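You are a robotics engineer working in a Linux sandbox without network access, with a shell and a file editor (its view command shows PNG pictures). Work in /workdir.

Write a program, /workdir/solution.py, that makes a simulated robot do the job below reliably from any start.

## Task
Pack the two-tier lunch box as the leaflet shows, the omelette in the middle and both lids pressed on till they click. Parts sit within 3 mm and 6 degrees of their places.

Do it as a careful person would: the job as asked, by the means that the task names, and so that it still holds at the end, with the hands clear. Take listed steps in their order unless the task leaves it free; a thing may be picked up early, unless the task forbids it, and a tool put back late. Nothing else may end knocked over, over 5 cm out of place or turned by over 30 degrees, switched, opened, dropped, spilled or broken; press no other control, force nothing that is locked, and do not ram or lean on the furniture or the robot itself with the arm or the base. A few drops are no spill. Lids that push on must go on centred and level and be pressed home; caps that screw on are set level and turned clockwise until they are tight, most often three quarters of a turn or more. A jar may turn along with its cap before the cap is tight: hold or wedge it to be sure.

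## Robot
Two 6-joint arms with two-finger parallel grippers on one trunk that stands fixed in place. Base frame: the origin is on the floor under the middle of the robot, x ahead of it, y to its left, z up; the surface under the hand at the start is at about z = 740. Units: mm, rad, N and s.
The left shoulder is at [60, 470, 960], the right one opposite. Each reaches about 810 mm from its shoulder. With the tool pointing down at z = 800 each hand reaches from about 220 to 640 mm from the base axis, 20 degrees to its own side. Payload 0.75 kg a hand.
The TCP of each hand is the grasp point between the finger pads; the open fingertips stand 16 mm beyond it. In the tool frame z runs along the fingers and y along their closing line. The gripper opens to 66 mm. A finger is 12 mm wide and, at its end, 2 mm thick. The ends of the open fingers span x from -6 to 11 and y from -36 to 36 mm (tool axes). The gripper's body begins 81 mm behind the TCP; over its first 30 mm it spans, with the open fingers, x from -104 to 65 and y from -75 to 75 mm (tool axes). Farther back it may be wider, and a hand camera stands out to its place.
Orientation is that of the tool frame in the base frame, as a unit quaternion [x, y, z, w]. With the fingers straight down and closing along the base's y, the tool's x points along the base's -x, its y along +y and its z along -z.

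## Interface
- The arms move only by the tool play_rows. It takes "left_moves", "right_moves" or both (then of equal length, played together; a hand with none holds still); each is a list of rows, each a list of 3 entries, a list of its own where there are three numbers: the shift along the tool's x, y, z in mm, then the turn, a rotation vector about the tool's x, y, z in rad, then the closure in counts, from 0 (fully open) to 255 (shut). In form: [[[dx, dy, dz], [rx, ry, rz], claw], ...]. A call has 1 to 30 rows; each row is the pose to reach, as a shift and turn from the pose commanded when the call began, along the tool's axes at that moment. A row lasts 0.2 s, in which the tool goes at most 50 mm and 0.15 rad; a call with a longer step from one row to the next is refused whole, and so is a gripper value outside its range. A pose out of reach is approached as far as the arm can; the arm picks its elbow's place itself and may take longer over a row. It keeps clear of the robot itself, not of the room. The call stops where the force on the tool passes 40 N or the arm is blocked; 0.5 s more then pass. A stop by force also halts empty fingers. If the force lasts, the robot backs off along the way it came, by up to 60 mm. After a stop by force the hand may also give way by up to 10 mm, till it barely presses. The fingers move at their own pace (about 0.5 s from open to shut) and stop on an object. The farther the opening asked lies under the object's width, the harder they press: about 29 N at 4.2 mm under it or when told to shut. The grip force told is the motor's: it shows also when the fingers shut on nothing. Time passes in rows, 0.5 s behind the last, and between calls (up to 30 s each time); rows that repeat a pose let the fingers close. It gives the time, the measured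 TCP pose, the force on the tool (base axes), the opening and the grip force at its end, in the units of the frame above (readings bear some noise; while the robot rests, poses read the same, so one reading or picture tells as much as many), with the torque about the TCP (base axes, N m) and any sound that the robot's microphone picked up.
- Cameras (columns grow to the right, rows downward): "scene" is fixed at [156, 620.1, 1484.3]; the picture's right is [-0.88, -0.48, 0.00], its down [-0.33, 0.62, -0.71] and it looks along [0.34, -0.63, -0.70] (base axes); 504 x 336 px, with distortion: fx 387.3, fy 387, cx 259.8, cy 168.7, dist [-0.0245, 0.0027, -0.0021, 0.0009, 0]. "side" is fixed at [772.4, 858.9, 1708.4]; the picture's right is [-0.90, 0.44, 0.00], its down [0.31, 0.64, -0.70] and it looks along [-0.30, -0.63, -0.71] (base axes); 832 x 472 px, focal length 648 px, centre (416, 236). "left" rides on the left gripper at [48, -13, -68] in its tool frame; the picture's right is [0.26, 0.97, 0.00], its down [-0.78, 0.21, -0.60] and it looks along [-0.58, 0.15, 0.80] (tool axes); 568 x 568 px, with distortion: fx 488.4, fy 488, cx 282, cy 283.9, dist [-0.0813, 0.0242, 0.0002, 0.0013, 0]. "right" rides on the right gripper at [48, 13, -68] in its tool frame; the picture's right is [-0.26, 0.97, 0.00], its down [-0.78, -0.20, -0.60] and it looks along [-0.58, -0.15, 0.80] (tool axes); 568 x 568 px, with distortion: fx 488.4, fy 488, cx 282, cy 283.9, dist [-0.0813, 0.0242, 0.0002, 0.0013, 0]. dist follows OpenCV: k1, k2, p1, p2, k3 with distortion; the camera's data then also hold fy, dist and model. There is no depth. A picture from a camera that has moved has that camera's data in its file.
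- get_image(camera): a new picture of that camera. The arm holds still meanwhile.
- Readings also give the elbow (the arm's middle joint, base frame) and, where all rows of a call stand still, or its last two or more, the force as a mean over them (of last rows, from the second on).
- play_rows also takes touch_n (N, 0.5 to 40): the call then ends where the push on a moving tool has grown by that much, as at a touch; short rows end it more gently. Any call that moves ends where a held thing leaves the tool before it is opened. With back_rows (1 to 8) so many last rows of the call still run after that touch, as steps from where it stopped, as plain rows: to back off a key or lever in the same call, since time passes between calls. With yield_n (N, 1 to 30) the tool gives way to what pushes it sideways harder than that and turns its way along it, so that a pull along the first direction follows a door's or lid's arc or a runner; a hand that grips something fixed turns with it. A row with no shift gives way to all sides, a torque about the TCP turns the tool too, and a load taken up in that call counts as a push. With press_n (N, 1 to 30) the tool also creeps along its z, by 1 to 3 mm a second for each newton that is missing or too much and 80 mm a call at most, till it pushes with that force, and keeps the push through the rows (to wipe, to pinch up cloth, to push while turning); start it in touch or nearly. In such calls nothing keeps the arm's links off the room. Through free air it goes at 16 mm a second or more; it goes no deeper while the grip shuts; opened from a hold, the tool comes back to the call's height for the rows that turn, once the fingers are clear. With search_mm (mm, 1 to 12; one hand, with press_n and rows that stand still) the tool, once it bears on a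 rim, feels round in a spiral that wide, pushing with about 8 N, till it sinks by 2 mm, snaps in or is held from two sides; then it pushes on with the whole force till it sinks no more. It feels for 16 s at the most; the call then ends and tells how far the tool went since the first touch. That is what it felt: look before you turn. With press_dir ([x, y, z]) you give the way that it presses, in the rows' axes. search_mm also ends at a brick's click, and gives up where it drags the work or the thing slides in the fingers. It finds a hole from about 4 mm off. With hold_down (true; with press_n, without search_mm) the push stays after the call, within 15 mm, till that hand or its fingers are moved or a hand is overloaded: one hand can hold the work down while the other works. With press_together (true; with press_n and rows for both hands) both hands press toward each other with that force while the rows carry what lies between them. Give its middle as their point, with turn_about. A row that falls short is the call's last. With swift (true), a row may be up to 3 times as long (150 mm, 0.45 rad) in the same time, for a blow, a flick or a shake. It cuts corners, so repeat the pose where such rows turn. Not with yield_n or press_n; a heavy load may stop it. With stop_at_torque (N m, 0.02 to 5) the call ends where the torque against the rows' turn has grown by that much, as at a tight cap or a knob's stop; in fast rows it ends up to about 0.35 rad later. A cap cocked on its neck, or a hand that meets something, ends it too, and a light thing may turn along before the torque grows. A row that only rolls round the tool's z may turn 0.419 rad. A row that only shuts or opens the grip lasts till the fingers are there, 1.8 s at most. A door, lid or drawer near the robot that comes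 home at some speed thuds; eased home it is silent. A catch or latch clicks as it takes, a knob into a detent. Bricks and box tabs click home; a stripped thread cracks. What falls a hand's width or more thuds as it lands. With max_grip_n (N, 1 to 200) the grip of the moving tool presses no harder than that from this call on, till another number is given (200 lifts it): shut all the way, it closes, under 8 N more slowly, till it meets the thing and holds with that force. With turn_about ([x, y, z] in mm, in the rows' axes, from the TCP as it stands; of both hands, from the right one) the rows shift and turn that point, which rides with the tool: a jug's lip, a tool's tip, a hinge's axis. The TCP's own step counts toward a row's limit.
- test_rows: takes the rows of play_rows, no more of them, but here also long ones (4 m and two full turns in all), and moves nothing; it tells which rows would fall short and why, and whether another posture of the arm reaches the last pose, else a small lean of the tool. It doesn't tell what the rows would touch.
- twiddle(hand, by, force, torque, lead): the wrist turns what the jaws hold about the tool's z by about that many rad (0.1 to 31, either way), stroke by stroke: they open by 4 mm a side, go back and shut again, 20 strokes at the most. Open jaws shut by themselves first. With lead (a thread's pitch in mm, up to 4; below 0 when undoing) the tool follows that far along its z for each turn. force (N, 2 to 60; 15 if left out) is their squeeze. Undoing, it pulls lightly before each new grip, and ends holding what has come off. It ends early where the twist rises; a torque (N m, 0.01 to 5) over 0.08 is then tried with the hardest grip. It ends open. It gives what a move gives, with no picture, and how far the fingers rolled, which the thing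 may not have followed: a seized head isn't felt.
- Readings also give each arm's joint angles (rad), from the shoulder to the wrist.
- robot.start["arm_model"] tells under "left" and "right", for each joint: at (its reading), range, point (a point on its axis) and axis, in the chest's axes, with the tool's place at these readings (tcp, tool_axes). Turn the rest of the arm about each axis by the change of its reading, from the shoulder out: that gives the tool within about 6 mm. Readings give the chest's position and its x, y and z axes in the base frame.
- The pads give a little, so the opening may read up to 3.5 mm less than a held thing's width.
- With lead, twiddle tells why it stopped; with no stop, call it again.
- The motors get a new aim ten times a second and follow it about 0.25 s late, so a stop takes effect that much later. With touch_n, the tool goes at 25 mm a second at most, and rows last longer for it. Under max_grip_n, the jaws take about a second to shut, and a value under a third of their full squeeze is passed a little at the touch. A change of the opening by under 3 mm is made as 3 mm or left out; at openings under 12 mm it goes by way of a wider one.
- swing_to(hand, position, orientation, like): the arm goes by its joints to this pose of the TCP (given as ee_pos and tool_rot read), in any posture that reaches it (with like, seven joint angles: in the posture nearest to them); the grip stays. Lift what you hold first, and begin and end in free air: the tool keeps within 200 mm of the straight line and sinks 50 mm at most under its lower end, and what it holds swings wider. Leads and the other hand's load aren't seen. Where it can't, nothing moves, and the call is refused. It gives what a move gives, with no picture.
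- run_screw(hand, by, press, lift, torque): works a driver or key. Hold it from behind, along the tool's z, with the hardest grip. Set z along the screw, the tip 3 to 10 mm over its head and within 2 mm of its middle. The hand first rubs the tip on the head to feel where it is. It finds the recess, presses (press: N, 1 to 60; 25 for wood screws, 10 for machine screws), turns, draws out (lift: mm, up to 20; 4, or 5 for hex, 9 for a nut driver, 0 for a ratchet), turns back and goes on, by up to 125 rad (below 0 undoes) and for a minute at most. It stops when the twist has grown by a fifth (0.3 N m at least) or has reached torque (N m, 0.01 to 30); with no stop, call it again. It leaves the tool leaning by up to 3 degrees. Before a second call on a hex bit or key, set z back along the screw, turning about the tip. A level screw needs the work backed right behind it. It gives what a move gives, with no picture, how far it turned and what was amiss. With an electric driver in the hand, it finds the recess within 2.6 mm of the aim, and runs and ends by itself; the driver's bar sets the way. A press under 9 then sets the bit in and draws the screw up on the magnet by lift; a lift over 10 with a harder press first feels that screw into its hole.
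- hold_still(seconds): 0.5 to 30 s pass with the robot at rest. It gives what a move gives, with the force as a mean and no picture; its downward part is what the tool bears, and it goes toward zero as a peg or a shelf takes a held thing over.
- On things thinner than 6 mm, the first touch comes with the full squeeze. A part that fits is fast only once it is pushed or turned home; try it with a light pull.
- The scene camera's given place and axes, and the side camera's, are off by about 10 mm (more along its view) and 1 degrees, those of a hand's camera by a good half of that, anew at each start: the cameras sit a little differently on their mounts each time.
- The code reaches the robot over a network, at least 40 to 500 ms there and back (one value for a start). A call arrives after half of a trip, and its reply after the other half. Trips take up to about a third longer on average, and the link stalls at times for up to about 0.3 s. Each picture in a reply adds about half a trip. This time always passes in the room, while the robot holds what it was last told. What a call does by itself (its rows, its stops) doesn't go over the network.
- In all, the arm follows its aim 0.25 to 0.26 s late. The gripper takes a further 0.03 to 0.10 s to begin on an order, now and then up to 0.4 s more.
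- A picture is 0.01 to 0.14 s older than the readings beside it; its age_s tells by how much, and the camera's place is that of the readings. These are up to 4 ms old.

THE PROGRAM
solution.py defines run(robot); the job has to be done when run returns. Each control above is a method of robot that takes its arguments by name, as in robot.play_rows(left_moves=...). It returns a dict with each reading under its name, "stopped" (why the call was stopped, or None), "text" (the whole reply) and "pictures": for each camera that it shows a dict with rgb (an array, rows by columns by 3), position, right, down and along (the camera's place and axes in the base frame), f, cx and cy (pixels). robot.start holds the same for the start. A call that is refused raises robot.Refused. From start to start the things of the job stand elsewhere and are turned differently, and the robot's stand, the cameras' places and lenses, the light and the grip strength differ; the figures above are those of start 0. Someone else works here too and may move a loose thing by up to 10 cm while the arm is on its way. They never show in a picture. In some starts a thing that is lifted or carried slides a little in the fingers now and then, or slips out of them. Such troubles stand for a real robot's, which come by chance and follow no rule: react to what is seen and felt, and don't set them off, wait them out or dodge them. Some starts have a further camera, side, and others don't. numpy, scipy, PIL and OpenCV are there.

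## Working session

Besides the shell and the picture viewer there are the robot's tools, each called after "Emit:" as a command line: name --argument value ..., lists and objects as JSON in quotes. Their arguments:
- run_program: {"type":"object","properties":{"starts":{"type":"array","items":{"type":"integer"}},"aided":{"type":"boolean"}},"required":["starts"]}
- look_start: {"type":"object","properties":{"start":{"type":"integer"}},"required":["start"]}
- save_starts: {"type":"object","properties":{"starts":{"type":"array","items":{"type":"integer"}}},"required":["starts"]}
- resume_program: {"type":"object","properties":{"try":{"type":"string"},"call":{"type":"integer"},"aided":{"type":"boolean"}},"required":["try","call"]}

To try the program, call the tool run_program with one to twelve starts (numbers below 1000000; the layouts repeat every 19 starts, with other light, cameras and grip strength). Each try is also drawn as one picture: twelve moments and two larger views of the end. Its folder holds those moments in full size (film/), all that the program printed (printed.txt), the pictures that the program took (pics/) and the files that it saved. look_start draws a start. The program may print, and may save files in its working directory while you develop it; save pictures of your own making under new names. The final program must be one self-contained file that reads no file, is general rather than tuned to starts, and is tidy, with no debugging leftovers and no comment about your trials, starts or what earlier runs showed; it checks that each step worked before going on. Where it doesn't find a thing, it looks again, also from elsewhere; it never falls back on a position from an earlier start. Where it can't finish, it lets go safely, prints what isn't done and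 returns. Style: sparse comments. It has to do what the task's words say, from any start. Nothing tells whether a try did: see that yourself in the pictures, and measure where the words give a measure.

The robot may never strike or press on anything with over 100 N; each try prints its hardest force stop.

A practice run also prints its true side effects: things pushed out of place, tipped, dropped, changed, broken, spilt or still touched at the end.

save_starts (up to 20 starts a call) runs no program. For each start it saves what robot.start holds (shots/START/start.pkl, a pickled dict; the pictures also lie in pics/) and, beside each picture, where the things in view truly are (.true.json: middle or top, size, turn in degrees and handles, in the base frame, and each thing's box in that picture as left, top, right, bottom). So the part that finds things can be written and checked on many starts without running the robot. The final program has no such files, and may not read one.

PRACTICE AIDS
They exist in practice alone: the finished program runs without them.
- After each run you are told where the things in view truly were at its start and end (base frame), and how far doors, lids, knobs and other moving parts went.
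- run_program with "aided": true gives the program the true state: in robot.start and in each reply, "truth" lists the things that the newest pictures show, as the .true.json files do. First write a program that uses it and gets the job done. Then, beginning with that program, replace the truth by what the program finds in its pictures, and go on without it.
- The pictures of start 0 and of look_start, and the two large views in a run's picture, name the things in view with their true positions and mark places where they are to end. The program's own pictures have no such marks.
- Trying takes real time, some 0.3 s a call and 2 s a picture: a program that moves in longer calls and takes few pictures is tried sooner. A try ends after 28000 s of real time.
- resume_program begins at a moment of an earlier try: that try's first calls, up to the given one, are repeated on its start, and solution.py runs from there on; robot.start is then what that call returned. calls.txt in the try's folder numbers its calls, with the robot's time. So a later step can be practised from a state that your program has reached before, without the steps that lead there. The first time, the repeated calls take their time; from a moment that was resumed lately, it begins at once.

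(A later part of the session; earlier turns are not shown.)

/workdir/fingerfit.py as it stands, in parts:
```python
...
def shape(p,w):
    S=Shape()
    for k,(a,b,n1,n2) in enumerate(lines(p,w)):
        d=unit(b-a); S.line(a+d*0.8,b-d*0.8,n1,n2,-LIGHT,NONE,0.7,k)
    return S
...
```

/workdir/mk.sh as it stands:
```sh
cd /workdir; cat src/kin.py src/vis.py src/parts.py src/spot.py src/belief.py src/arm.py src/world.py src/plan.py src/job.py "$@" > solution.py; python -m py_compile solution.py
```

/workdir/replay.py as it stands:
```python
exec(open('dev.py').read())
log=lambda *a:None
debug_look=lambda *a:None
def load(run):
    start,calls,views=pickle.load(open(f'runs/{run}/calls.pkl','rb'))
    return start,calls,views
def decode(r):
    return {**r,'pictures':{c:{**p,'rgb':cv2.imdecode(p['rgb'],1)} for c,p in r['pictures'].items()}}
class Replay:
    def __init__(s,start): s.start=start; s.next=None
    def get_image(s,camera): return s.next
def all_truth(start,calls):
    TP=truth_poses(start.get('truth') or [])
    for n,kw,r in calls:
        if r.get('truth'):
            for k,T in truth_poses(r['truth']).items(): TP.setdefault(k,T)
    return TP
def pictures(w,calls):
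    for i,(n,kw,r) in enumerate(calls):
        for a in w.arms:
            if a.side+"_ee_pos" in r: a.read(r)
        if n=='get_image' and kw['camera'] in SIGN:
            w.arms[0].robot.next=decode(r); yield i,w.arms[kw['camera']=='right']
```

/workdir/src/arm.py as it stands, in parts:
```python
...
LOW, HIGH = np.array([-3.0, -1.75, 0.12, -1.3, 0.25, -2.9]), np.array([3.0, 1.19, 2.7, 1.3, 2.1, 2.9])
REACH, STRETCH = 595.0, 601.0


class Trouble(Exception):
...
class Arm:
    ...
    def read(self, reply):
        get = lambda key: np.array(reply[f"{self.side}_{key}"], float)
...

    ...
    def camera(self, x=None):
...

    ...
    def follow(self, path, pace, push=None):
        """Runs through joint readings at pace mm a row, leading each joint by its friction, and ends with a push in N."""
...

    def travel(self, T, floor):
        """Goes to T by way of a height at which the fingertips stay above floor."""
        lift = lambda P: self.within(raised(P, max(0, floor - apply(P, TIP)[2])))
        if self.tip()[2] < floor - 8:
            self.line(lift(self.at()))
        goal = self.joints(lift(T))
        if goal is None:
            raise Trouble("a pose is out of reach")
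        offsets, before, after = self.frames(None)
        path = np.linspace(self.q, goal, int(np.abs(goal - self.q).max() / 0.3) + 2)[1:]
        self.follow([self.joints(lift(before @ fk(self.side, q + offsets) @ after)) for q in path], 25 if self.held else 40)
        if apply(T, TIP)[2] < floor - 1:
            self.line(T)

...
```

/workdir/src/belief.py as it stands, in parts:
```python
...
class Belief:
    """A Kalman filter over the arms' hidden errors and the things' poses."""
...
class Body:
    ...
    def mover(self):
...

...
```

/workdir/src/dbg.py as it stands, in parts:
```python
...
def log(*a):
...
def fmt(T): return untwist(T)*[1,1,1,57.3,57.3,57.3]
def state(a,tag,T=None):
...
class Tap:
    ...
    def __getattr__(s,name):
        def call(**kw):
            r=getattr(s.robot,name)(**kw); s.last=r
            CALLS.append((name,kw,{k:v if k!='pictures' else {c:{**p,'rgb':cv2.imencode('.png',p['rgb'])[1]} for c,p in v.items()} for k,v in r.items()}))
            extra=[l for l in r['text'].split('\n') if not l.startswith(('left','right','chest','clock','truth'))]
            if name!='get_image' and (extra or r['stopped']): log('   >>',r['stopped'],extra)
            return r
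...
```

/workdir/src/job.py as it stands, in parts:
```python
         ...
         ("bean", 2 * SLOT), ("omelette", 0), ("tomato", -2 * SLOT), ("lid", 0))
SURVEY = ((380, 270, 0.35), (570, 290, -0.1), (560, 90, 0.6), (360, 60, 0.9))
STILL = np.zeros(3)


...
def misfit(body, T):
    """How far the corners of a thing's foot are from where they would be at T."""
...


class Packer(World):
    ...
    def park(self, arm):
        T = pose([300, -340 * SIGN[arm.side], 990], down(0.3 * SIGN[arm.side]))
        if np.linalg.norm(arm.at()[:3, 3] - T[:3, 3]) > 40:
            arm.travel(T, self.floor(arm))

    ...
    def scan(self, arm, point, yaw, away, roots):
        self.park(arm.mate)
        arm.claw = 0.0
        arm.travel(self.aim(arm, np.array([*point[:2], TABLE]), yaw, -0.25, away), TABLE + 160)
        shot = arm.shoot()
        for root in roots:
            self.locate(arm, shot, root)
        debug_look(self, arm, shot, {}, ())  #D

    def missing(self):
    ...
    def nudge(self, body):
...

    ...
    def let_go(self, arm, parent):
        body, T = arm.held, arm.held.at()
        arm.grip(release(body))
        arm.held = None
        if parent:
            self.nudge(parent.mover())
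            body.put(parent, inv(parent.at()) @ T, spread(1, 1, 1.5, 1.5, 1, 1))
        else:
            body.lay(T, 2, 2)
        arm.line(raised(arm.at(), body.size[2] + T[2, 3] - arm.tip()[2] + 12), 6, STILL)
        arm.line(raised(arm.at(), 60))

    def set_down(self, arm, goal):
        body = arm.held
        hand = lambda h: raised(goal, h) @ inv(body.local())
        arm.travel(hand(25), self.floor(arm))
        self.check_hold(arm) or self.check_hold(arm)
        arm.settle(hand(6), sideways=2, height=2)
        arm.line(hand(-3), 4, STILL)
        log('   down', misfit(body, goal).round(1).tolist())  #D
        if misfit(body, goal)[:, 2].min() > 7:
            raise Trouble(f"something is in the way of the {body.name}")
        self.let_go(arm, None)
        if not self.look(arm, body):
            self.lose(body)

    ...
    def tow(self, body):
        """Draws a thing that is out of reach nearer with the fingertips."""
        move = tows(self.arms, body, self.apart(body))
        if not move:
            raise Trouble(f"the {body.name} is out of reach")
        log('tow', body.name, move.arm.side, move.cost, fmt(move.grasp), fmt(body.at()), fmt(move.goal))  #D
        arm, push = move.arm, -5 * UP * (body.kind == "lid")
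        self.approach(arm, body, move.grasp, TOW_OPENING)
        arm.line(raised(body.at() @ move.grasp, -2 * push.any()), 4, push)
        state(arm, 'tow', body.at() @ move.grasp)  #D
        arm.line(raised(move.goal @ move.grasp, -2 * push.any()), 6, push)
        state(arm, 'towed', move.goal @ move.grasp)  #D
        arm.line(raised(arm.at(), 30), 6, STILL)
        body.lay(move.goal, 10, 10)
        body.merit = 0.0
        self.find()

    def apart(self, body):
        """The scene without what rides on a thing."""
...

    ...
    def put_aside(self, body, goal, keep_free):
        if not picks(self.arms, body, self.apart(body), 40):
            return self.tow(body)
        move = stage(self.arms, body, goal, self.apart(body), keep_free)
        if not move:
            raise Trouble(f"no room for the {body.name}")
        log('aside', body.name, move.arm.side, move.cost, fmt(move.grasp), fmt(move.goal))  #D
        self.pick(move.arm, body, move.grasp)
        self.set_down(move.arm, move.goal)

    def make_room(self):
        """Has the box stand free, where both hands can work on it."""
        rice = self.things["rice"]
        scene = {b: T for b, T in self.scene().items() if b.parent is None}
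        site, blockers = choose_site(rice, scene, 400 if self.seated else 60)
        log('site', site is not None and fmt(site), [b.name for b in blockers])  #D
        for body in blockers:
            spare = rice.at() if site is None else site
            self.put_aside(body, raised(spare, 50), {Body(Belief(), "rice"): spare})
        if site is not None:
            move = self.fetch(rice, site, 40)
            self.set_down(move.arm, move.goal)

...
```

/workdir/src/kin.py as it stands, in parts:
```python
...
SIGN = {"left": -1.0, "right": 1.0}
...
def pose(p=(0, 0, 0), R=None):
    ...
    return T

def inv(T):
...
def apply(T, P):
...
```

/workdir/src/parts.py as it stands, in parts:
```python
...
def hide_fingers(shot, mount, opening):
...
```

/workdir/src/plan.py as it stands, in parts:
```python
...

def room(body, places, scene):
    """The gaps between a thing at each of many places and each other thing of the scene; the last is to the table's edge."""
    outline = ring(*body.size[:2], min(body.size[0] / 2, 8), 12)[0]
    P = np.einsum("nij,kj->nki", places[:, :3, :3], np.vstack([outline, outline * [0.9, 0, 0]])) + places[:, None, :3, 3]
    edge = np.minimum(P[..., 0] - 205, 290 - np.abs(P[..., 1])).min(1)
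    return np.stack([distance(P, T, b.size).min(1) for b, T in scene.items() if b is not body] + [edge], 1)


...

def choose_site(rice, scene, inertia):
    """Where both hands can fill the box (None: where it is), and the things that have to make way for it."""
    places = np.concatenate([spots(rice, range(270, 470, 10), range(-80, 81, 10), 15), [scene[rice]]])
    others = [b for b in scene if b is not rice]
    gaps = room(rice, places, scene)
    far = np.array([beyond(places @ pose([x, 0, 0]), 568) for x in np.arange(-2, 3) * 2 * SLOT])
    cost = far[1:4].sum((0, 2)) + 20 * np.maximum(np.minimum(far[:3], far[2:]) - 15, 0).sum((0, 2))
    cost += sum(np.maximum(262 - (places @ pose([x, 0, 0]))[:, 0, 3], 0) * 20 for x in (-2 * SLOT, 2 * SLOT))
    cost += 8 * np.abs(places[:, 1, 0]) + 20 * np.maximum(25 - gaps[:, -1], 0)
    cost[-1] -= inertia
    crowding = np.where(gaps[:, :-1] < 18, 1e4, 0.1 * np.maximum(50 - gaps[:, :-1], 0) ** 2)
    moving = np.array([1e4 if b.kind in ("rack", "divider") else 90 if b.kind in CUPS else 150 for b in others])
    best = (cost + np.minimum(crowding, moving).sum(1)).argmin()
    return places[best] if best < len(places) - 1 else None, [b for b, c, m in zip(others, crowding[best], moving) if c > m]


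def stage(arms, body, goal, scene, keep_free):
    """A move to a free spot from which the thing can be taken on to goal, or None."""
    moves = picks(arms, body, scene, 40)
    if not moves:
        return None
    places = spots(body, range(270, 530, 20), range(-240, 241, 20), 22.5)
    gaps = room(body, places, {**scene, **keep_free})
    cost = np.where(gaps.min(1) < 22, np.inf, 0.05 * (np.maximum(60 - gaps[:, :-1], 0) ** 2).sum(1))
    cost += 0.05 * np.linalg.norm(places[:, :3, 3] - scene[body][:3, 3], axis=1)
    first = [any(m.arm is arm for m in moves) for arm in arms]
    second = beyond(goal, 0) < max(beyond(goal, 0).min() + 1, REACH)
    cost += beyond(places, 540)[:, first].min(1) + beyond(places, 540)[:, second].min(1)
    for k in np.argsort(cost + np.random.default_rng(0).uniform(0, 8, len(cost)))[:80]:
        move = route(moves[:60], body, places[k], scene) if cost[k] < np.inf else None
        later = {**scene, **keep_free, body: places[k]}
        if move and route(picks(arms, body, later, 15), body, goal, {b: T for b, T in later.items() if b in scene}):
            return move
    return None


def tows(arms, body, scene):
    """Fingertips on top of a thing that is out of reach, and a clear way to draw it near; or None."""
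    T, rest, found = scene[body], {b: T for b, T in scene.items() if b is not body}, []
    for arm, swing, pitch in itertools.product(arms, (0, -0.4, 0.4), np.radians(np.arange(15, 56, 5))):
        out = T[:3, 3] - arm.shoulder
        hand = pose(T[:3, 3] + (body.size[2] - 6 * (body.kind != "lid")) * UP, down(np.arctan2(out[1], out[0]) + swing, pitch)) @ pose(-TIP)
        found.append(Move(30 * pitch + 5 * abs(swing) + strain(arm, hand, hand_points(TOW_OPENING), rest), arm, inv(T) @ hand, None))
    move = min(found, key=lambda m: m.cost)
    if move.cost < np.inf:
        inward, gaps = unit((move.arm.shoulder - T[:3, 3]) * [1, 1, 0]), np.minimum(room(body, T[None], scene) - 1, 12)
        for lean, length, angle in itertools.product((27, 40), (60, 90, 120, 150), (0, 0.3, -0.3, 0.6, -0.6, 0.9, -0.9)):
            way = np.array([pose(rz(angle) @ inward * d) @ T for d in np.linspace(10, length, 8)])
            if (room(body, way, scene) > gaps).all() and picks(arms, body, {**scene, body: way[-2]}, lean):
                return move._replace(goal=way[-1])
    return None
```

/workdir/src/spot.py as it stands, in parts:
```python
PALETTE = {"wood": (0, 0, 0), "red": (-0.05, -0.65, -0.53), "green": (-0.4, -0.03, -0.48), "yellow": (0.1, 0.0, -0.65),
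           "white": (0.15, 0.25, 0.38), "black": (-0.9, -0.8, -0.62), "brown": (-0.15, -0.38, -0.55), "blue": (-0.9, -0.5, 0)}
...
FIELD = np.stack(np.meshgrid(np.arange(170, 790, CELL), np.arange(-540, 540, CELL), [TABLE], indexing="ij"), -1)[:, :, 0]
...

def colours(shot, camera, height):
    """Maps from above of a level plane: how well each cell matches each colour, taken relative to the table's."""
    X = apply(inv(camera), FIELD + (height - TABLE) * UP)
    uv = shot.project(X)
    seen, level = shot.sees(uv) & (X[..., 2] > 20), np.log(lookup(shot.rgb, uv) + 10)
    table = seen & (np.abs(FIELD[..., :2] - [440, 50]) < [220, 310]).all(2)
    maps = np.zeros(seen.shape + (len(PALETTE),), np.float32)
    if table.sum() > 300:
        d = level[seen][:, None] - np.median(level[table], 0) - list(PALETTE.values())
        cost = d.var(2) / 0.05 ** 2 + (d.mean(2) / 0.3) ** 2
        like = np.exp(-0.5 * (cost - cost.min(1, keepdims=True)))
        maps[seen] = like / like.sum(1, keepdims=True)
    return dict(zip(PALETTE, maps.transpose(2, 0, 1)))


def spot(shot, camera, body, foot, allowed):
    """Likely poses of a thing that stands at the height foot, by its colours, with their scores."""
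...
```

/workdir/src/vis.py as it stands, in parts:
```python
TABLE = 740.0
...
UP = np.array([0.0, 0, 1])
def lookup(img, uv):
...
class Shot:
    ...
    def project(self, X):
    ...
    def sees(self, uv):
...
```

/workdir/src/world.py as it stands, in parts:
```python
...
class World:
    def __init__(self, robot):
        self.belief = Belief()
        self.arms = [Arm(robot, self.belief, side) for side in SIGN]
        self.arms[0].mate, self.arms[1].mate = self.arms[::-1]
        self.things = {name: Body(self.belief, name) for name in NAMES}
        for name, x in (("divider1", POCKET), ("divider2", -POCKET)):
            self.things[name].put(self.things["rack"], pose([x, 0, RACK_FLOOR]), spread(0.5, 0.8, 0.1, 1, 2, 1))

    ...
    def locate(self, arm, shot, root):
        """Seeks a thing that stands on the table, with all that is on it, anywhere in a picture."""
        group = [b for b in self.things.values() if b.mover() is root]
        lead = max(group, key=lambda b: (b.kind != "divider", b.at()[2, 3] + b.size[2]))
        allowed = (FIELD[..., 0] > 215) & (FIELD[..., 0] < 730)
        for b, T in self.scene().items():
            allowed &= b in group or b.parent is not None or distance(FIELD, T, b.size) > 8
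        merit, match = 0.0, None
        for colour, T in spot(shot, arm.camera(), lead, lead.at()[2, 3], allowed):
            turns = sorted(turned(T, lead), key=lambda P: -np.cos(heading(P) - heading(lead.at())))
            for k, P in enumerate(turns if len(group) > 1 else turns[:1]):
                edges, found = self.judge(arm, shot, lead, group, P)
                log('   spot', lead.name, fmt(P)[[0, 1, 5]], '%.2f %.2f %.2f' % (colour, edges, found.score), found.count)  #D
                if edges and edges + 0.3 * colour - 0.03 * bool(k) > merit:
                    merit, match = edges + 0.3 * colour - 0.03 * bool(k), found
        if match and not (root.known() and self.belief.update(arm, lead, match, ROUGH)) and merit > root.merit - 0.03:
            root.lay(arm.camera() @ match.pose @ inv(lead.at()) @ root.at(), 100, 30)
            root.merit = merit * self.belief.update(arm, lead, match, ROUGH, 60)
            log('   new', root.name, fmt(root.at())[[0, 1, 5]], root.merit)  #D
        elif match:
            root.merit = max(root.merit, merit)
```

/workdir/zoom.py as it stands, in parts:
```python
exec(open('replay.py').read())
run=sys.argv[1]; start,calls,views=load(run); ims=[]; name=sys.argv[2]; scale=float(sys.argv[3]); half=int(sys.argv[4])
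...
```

View /workdir/v/a.png

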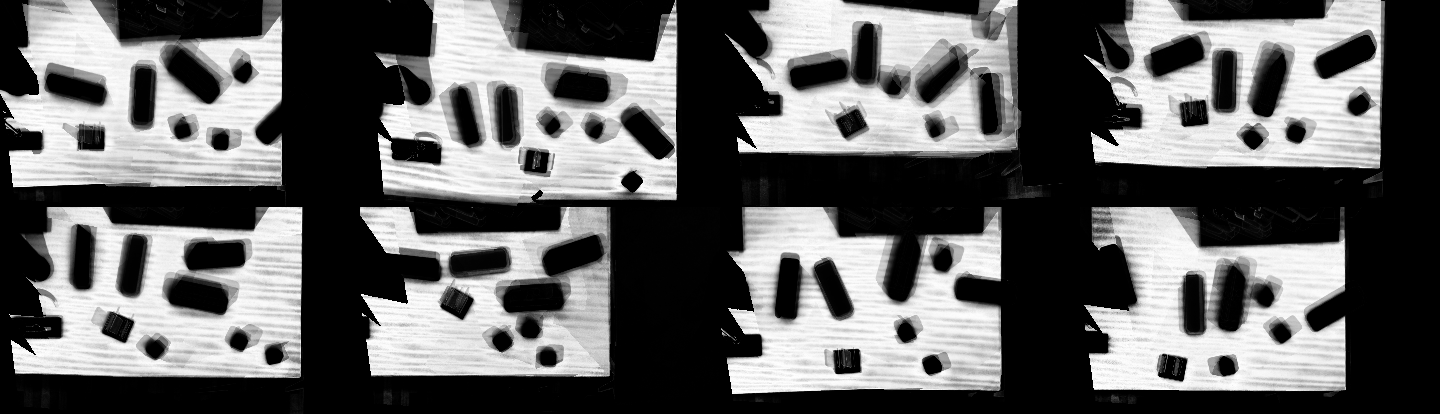

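```bash
cd /workdir && cp -r src old/src_v4 && python - <<'E'
import re
def sub(f,a,b,n=1):
    s=open(f).read(); assert s.count(a)>=1,(f,a); open(f,'w').write(s.replace(a,b) if n==0 else s.replace(a,b,n))
sub('src/spot.py','''def colours(shot, camera, height):
    """Maps from above of a level plane: how well each cell matches each colour, taken relative to the table's."""
    X = apply(inv(camera), FIELD + (height - TABLE) * UP)
    uv = shot.project(X)
    seen, level = shot.sees(uv) & (X[..., 2] > 20), np.log(lookup(shot.rgb, uv) + 10)
    table = seen & (np.abs(FIELD[..., :2] - [440, 50]) < [220, 310]).all(2)
    maps = np.zeros(seen.shape + (len(PALETTE),), np.float32)
    if table.sum() > 300:
        d = level[seen][:, None] - np.median(level[table], 0) - list(PALETTE.values())
        cost = d.var(2) / 0.05 ** 2 + (d.mean(2) / 0.3) ** 2
        like = np.exp(-0.5 * (cost - cost.min(1, keepdims=True)))
        maps[seen] = like / like.sum(1, keepdims=True)
    return dict(zip(PALETTE, maps.transpose(2, 0, 1)))
''','''def tints(shot, camera, height):
    """Which cells of a level plane a picture shows, and their colours relative to the table's."""
    X = apply(inv(camera), FIELD + (height - TABLE) * UP)
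    uv = shot.project(X)
    seen, level = shot.sees(uv) & (X[..., 2] > 20), np.log(lookup(shot.rgb, uv) + 10)
    table = seen & (np.abs(FIELD[..., :2] - [480, 50]) < [180, 310]).all(2)
    return (seen, level - np.median(level[table], 0)) if table.sum() > 300 else (seen & False, level)


def colours(shot, camera, height):
    """Maps from above of how well each cell matches each colour."""
    seen, tint = tints(shot, camera, height)
    d = tint[seen][:, None] - list(PALETTE.values())
    cost = d.var(2) / 0.05 ** 2 + (d.mean(2) / 0.3) ** 2
    like = np.exp(-0.5 * (cost - cost.min(1, keepdims=True)))
    maps = np.zeros(seen.shape + (len(PALETTE),), np.float32)
    maps[seen] = like / like.sum(1, keepdims=True)
    return dict(zip(PALETTE, maps.transpose(2, 0, 1)))


class Table:
    """Gathers where pictures show bare table, to tell its near and its right edge."""

    def __init__(self):
        self.bare, self.seen = np.zeros((2,) + FIELD.shape[:2])

    def add(self, shot, camera):
        seen, tint = tints(shot, camera, TABLE)
        self.bare += seen * np.exp(-0.5 * (tint.var(2) / 0.03 ** 2 + (tint.mean(2) / 0.3) ** 2))
        self.seen += seen

    def edges(self):
        xs, ys, share = FIELD[:, 0, 0], FIELD[0, :, 1], self.bare / np.maximum(self.seen, 1)
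        first = lambda profile: (np.convolve(profile > 0.6, np.ones(6), "valid") == 6).argmax()
        near = xs[first(np.percentile(share[:, np.abs(ys) < 220], 60, axis=1))]
        return near, ys[first(np.percentile(share[(xs > near) & (xs < near + 270)], 70, axis=0))]
''')
sub('src/plan.py','''def room(body, places, scene):''','''def room(body, places, scene, edges):''')
sub('src/plan.py','''    edge = np.minimum(P[..., 0] - 205, 290 - np.abs(P[..., 1])).min(1)''','''    edge = np.minimum((P[..., :2] - edges).min(2), 290 - np.abs(P[..., 1])).min(1)''')
sub('src/plan.py','def choose_site(rice, scene, inertia):','def choose_site(rice, scene, edges, inertia):')
sub('src/plan.py','gaps = room(rice, places, scene)','gaps = room(rice, places, scene, edges)')
sub('src/plan.py',"cost += 8 * np.abs(places[:, 1, 0]) + 20 * np.maximum(25 - gaps[:, -1], 0)","cost += 8 * np.abs(places[:, 1, 0]) + 0.15 * np.maximum(45 - gaps[:, -1], 0) ** 2 + 300 * np.maximum(15 - gaps[:, -1], 0)")
sub('src/plan.py','def stage(arms, body, goal, scene, keep_free):','def stage(arms, body, goal, scene, edges, keep_free):')
sub('src/plan.py','room(body, places, {**scene, **keep_free})','room(body, places, {**scene, **keep_free}, edges)')
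sub('src/plan.py',"0.05 * (np.maximum(60 - gaps[:, :-1], 0) ** 2).sum(1))","0.05 * (np.maximum(60 - gaps, 0) ** 2).sum(1))")
sub('src/plan.py','def tows(arms, body, scene):','def tows(arms, body, scene, edges):')
sub('src/plan.py','room(body, T[None], scene)','room(body, T[None], scene, edges)')
sub('src/plan.py','room(body, way, scene)','room(body, way, scene, edges)')
sub('src/world.py','''        self.belief = Belief()
''','''        self.belief, self.table = Belief(), Table()
''')
sub('src/world.py','(FIELD[..., 0] > 215) & (FIELD[..., 0] < 730)','(FIELD[..., 0] > 195) & (FIELD[..., 0] < 730)')
sub('src/job.py','SURVEY = ((380, 270, 0.35), (570, 290, -0.1),','SURVEY = ((380, 280, 0.35), (570, 320, -0.1),')
sub('src/job.py','''            self.locate(arm, shot, root)
''','''            self.locate(arm, shot, root)
        self.table.add(shot, arm.camera())
''')
sub('src/job.py','tows(self.arms, body, self.apart(body))','tows(self.arms, body, self.apart(body), self.table.edges())')
sub('src/job.py','stage(self.arms, body, goal, self.apart(body), keep_free)','stage(self.arms, body, goal, self.apart(body), self.table.edges(), keep_free)')
sub('src/job.py','choose_site(rice, scene, 400','choose_site(rice, scene, self.table.edges(), 400')
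sub('src/job.py',"log('site', site is not None and fmt(site),","log('site', self.table.edges(), site is not None and fmt(site),")
sub('src/job.py','''        log('   down', misfit(body, goal).round(1).tolist())  #D
''','''        log('   down', misfit(body, goal).round(1).tolist())  #D
        arm.ease()
''')
sub('src/job.py','''                    break
            self.nudge(parent.mover())
''','''                    break
            arm.ease()
            state(arm, 'eased', hand(0))  #D
            self.nudge(parent.mover())
''')
sub('src/arm.py','''    def travel(self, T, floor):''','''    def ease(self):
        """Stops pushing, so that the hand doesn't lurch when it lets go."""
        self.follow([self.q], 4, STILL)

    def travel(self, T, floor):''')
sub('src/job.py','STILL = np.zeros(3)\n','')
sub('src/arm.py','REACH, STRETCH = 595.0, 601.0\n','REACH, STRETCH = 595.0, 601.0\nSTILL = np.zeros(3)\n')
sub('src/job.py',"T = pose([300, -340 * SIGN[arm.side], 990],","T = pose([420 if arm.held else 300, -340 * SIGN[arm.side], 990],")
E
sh mk.sh src/dbg.py; cat dev.py | head -30; cat > t_edge.py <<'E'
exec(open('replay.py').read())
for s in sys.argv[1:]:
    start,calls,views=load(s); t=Table()
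    for (n,side,cam,mount,op,*_) in views[:8]:
        shot=Shot(decode(calls[n-1][2])['pictures'][side]); hide_fingers(shot,mount,op); t.add(shot,cam)
    print(s,t.edges())
E
export OMP_NUM_THREADS=1 OPENBLAS_NUM_THREADS=1; python t_edge.py $(cd runs; ls -d 010_* 009_*); python - <<'E'
import json
print(json.dumps(json.load(open('/workdir/shots/2/pics/000_side.true.json')))[:2500])
E
```

```text
import sys,pickle,glob,json,time,os
for _f in ('kin','vis','parts','spot','belief','arm','world'): exec(compile(open(f'/workdir/src/{_f}.py').read(),_f+'.py','exec'))
from mont import mont
np.set_printoptions(precision=2,suppress=True,linewidth=200)
TNAMES={'rice tier':'rice','upper tier':'upper','inner lid':'inner','lunch box lid':'lid','bean cup':'bean','omelette cup':'omelette','tomato cup':'tomato','divider':'divider','divider rack':'rack'}
def truth_poses(things):
    out={}
    for t in things:
        if t["name"] in TNAMES:
            n=TNAMES[t['name']]; k=n+('2' if n in out else '')
            out[k]=pose([*t['centre'][:2],t['foot_top_z'][0]],rz(np.radians(t['yaw']+(90 if n=='divider' else 0))))
    return out
def tool(r,h): return pose(r[h+'_ee_pos'], Rot.from_quat(r[h+'_tool_rot']).as_matrix())
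def draw(shot,items,scale=1,im=None,gamma=.7):
    if im is None: im=cv2.resize((255*(shot.rgb[...,::-1]/255)**gamma).astype(np.uint8),None,fx=scale,fy=scale,interpolation=cv2.INTER_CUBIC)
    for T,shape,others in items:
        e=trace(shot,T,shape,others)
        if not len(e.uv): continue
        d,s=steps(shot,e,3); s=(s*np.exp(-.5*(d/1.2)**2)).max(1)
        for u,s in zip(e.uv,s): cv2.circle(im,tuple(((u+.5)*scale*16-8).round().astype(int)),12,(255,255,0) if s>.4 else (255,0,255),-1,cv2.LINE_AA,4)
    return im
009_start19 (np.float64(170.0), np.float64(-540.0))
009_start20 (np.float64(170.0), np.float64(-540.0))
009_start21 (np.float64(170.0), np.float64(-540.0))
009_start22 (np.float64(170.0), np.float64(-540.0))
009_start23 (np.float64(170.0), np.float64(-540.0))
009_start24 (np.float64(170.0), np.float64(-540.0))
009_start25 (np.float64(170.0), np.float64(-540.0))
009_start26 (np.float64(170.0), np.float64(-540.0))
009_start27 (np.float64(170.0), np.float64(-540.0))
009_start28 (np.float64(170.0), np.float64(-540.0))
010_start38 (np.float64(233.0), np.float64(-306.0))
010_start39 (np.float64(200.0), np.float64(-411.0))
010_start40 (np.float64(332.0), np.float64(-333.0))
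010_start41 (np.float64(293.0), np.float64(-360.0))
010_start42 (np.float64(284.0), np.float64(-363.0))
010_start43 (np.float64(287.0), np.float64(-207.0))
010_start44 (np.float64(242.0), np.float64(-303.0))
010_start45 (np.float64(239.0), np.float64(-255.0))
{"time_s": 0.0, "things": [{"name": "rice tier", "centre": [552.0, -133.0, 761.0], "size": [172.0, 58.0, 42.0], "yaw": -48.0, "tilt": 0, "foot_top_z": [740.0, 782.0], "box": [389, 257, 441, 352]}, {"name": "upper tier", "centre": [562.0, 240.0, 756.0], "size": [166.0, 52.0, 32.0], "yaw": 101.0, "tilt": 0, "foot_top_z": [740.0, 772.0], "box": [474, 139, 510, 204]}, {"name": "divider", "centre": [410.0, 165.0, 770.0], "size": [45.0, 3.0, 41.0], "yaw": -151.0, "tilt": 0, "foot_top_z": [750.0, 791.0], "box": [406, 159, 427, 170]}, {"name": "divider", "centre": [430.0, 128.0, 770.0], "size": [45.0, 3.0, 41.0], "yaw": -151.0, "tilt": 0, "foot_top_z": [750.0, 791.0], "box": [407, 174, 428, 185]}, {"name": "bean cup", "centre": [689.0, -284.0, 761.0], "size": [44.0, 44.0, 42.0], "yaw": 158.0, "tilt": 0, "foot_top_z": [740.0, 782.0], "box": [431, 391, 466, 432]}, {"name": "omelette cup", "centre": [526.0, 19.0, 761.0], "size": [44.0, 44.0, 42.0], "yaw": -8.0, "tilt": 0, "foot_top_z": [740.0, 782.0], "box": [423, 220, 450, 253]}, {"name": "tomato cup", "centre": [403.0, -109.0, 761.0], "size": [44.0, 44.0, 42.0], "yaw": 24.0, "tilt": 0, "foot_top_z": [740.0, 782.0], "box": [338, 247, 364, 277]}, {"name": "inner lid", "centre": [621.0, 100.0, 749.0], "size": [172.0, 58.0, 18.0], "yaw": 178.0, "tilt": 0, "foot_top_z": [740.0, 758.0], "box": [452, 202, 536, 253]}, {"name": "lunch box lid", "centre": [471.0, -272.0, 754.0], "size": [172.0, 58.0, 28.0], "yaw": 3.0, "tilt": 0, "foot_top_z": [740.0, 768.0], "box": [290, 319, 387, 385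]}, {"name": "divider rack", "centre": [420.0, 147.0, 751.0], "size": [74.0, 68.0, 22.0], "yaw": -61.0, "tilt": 0, "foot_top_z": [740.0, 762.0], "box": [402, 166, 433, 196]}, {"name": "brass flame ring", "centre": [515.0, -680.0, 747.0], "size": [54.0, 54.0, 14.0], "yaw": 90.0, "tilt": 0, "foot_top_z": [740.0, 754.0]}]}
```

```bash
cd /workdir && export OMP_NUM_THREADS=1 OPENBLAS_NUM_THREADS=1; python - <<'E'
exec(open('replay.py').read())
s,c,v=load('009_start19'); print(len(c),len(v),[x[0] for x in c][:10])
E
cat t_find.py
```

```text
21 0 ['play_rows', 'play_rows', 'play_rows', 'get_image', 'play_rows', 'get_image', 'play_rows', 'get_image', 'play_rows', 'get_image']
exec(open('replay.py').read())
fmt=lambda T: untwist(T)*[1,1,1,57.3,57.3,57.3]
V='-v' in sys.argv
for s in [int(a) for a in sys.argv[1:] if a.isdigit()]:
    news=[]; chis=[]
    def log(*a):
        if V: print(*a)
        if a[0].strip()=='chi': chis.append((float(a[2]),a[1],a[3]))
        if a[0].strip()=='new': news.append(a[1])
    start,calls,_=load(f'009_start{s}'); w=World(Replay(start)); TP=all_truth(start,calls); t0=time.time()
    for i,a in pictures(w,calls):
        shot=a.shoot(); log('pic',i)
        for b in w.things.values():
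            if b.parent is None: w.locate(a,shot,b)
    names=[n for n,b in w.things.items() if n in TP and b.known() and b.kind!='divider']
    A=np.array([w.things[n].at()[:2,3] for n in names]); B=np.array([TP[n][:2,3] for n in names])
    M,_=cv2.estimateAffinePartial2D(A,B,method=cv2.LMEDS); r=np.linalg.norm(A@M[:,:2].T+M[:,2]-B,axis=1); ang=np.arctan2(M[1,0],M[0,0])
    per=lambda n:90 if n in CUPS else 180
    dy=[(np.degrees(heading(w.things[n].at())+ang-heading(TP[n]))+per(n)/2)%per(n)-per(n)/2 for n in names]
    print(s,'%.0fs'%(time.time()-t0),'missing',[n for n,b in w.things.items() if not b.known()],'re',len(news)-8,'abs',np.abs(A-B).max().round(1),'scale %.3f'%np.hypot(*M[:,0]),'res',r.max().round(1),'yaw',np.abs(dy).max().round(1),'chi med',np.median([c[0] for c in chis]),sorted(chis,key=lambda c:-c[0])[:2])
```

```bash
cd /workdir && export OMP_NUM_THREADS=1 OPENBLAS_NUM_THREADS=1; python - <<'E'
def sub(f,a,b):
    s=open(f).read(); assert s.count(a)>=1,(f,a); open(f,'w').write(s.replace(a,b,1))
sub('src/spot.py','''first = lambda profile: (np.convolve(profile > 0.6, np.ones(6), "valid") == 6).argmax()''','''first = lambda profile: np.append(np.convolve(profile > 0.6, np.ones(6), "valid") == 6, True).argmax()''')
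sub('src/spot.py','share[(xs > near) &','share[(xs >= near) &')
sub('t_find.py',"    names=[n","        w.table.add(shot,a.camera())\n    print(s,w.table.edges(),min(T[0,3] for T in TP.values()),min(T[1,3] for T in TP.values())); continue\n    names=[n")
E
cp t_find.py t_edge2.py; sed -i '/w.table/d' t_find.py; python t_edge2.py 19 20 21 22 23 > /tmp/a.txt & python t_edge2.py 24 25 26 27 28; wait; cat /tmp/a.txt; sh mk.sh src/dbg.py
```

```text
24 (np.float64(290.0), np.float64(-204.0)) 333.0 -100.0
25 (np.float64(242.0), np.float64(-306.0)) 300.0 -262.0
26 (np.float64(239.0), np.float64(-255.0)) 298.0 -228.0
27 (np.float64(236.0), np.float64(-210.0)) 305.0 -178.0
28 (np.float64(239.0), np.float64(-306.0)) 334.0 -219.0
19 (np.float64(233.0), np.float64(-306.0)) 365.0 -307.0
20 (np.float64(206.0), np.float64(-411.0)) 239.0 -318.0
21 (np.float64(332.0), np.float64(-360.0)) 403.0 -284.0
22 (np.float64(293.0), np.float64(-363.0)) 362.0 -288.0
23 (np.float64(287.0), np.float64(-363.0)) 346.0 -277.0
```

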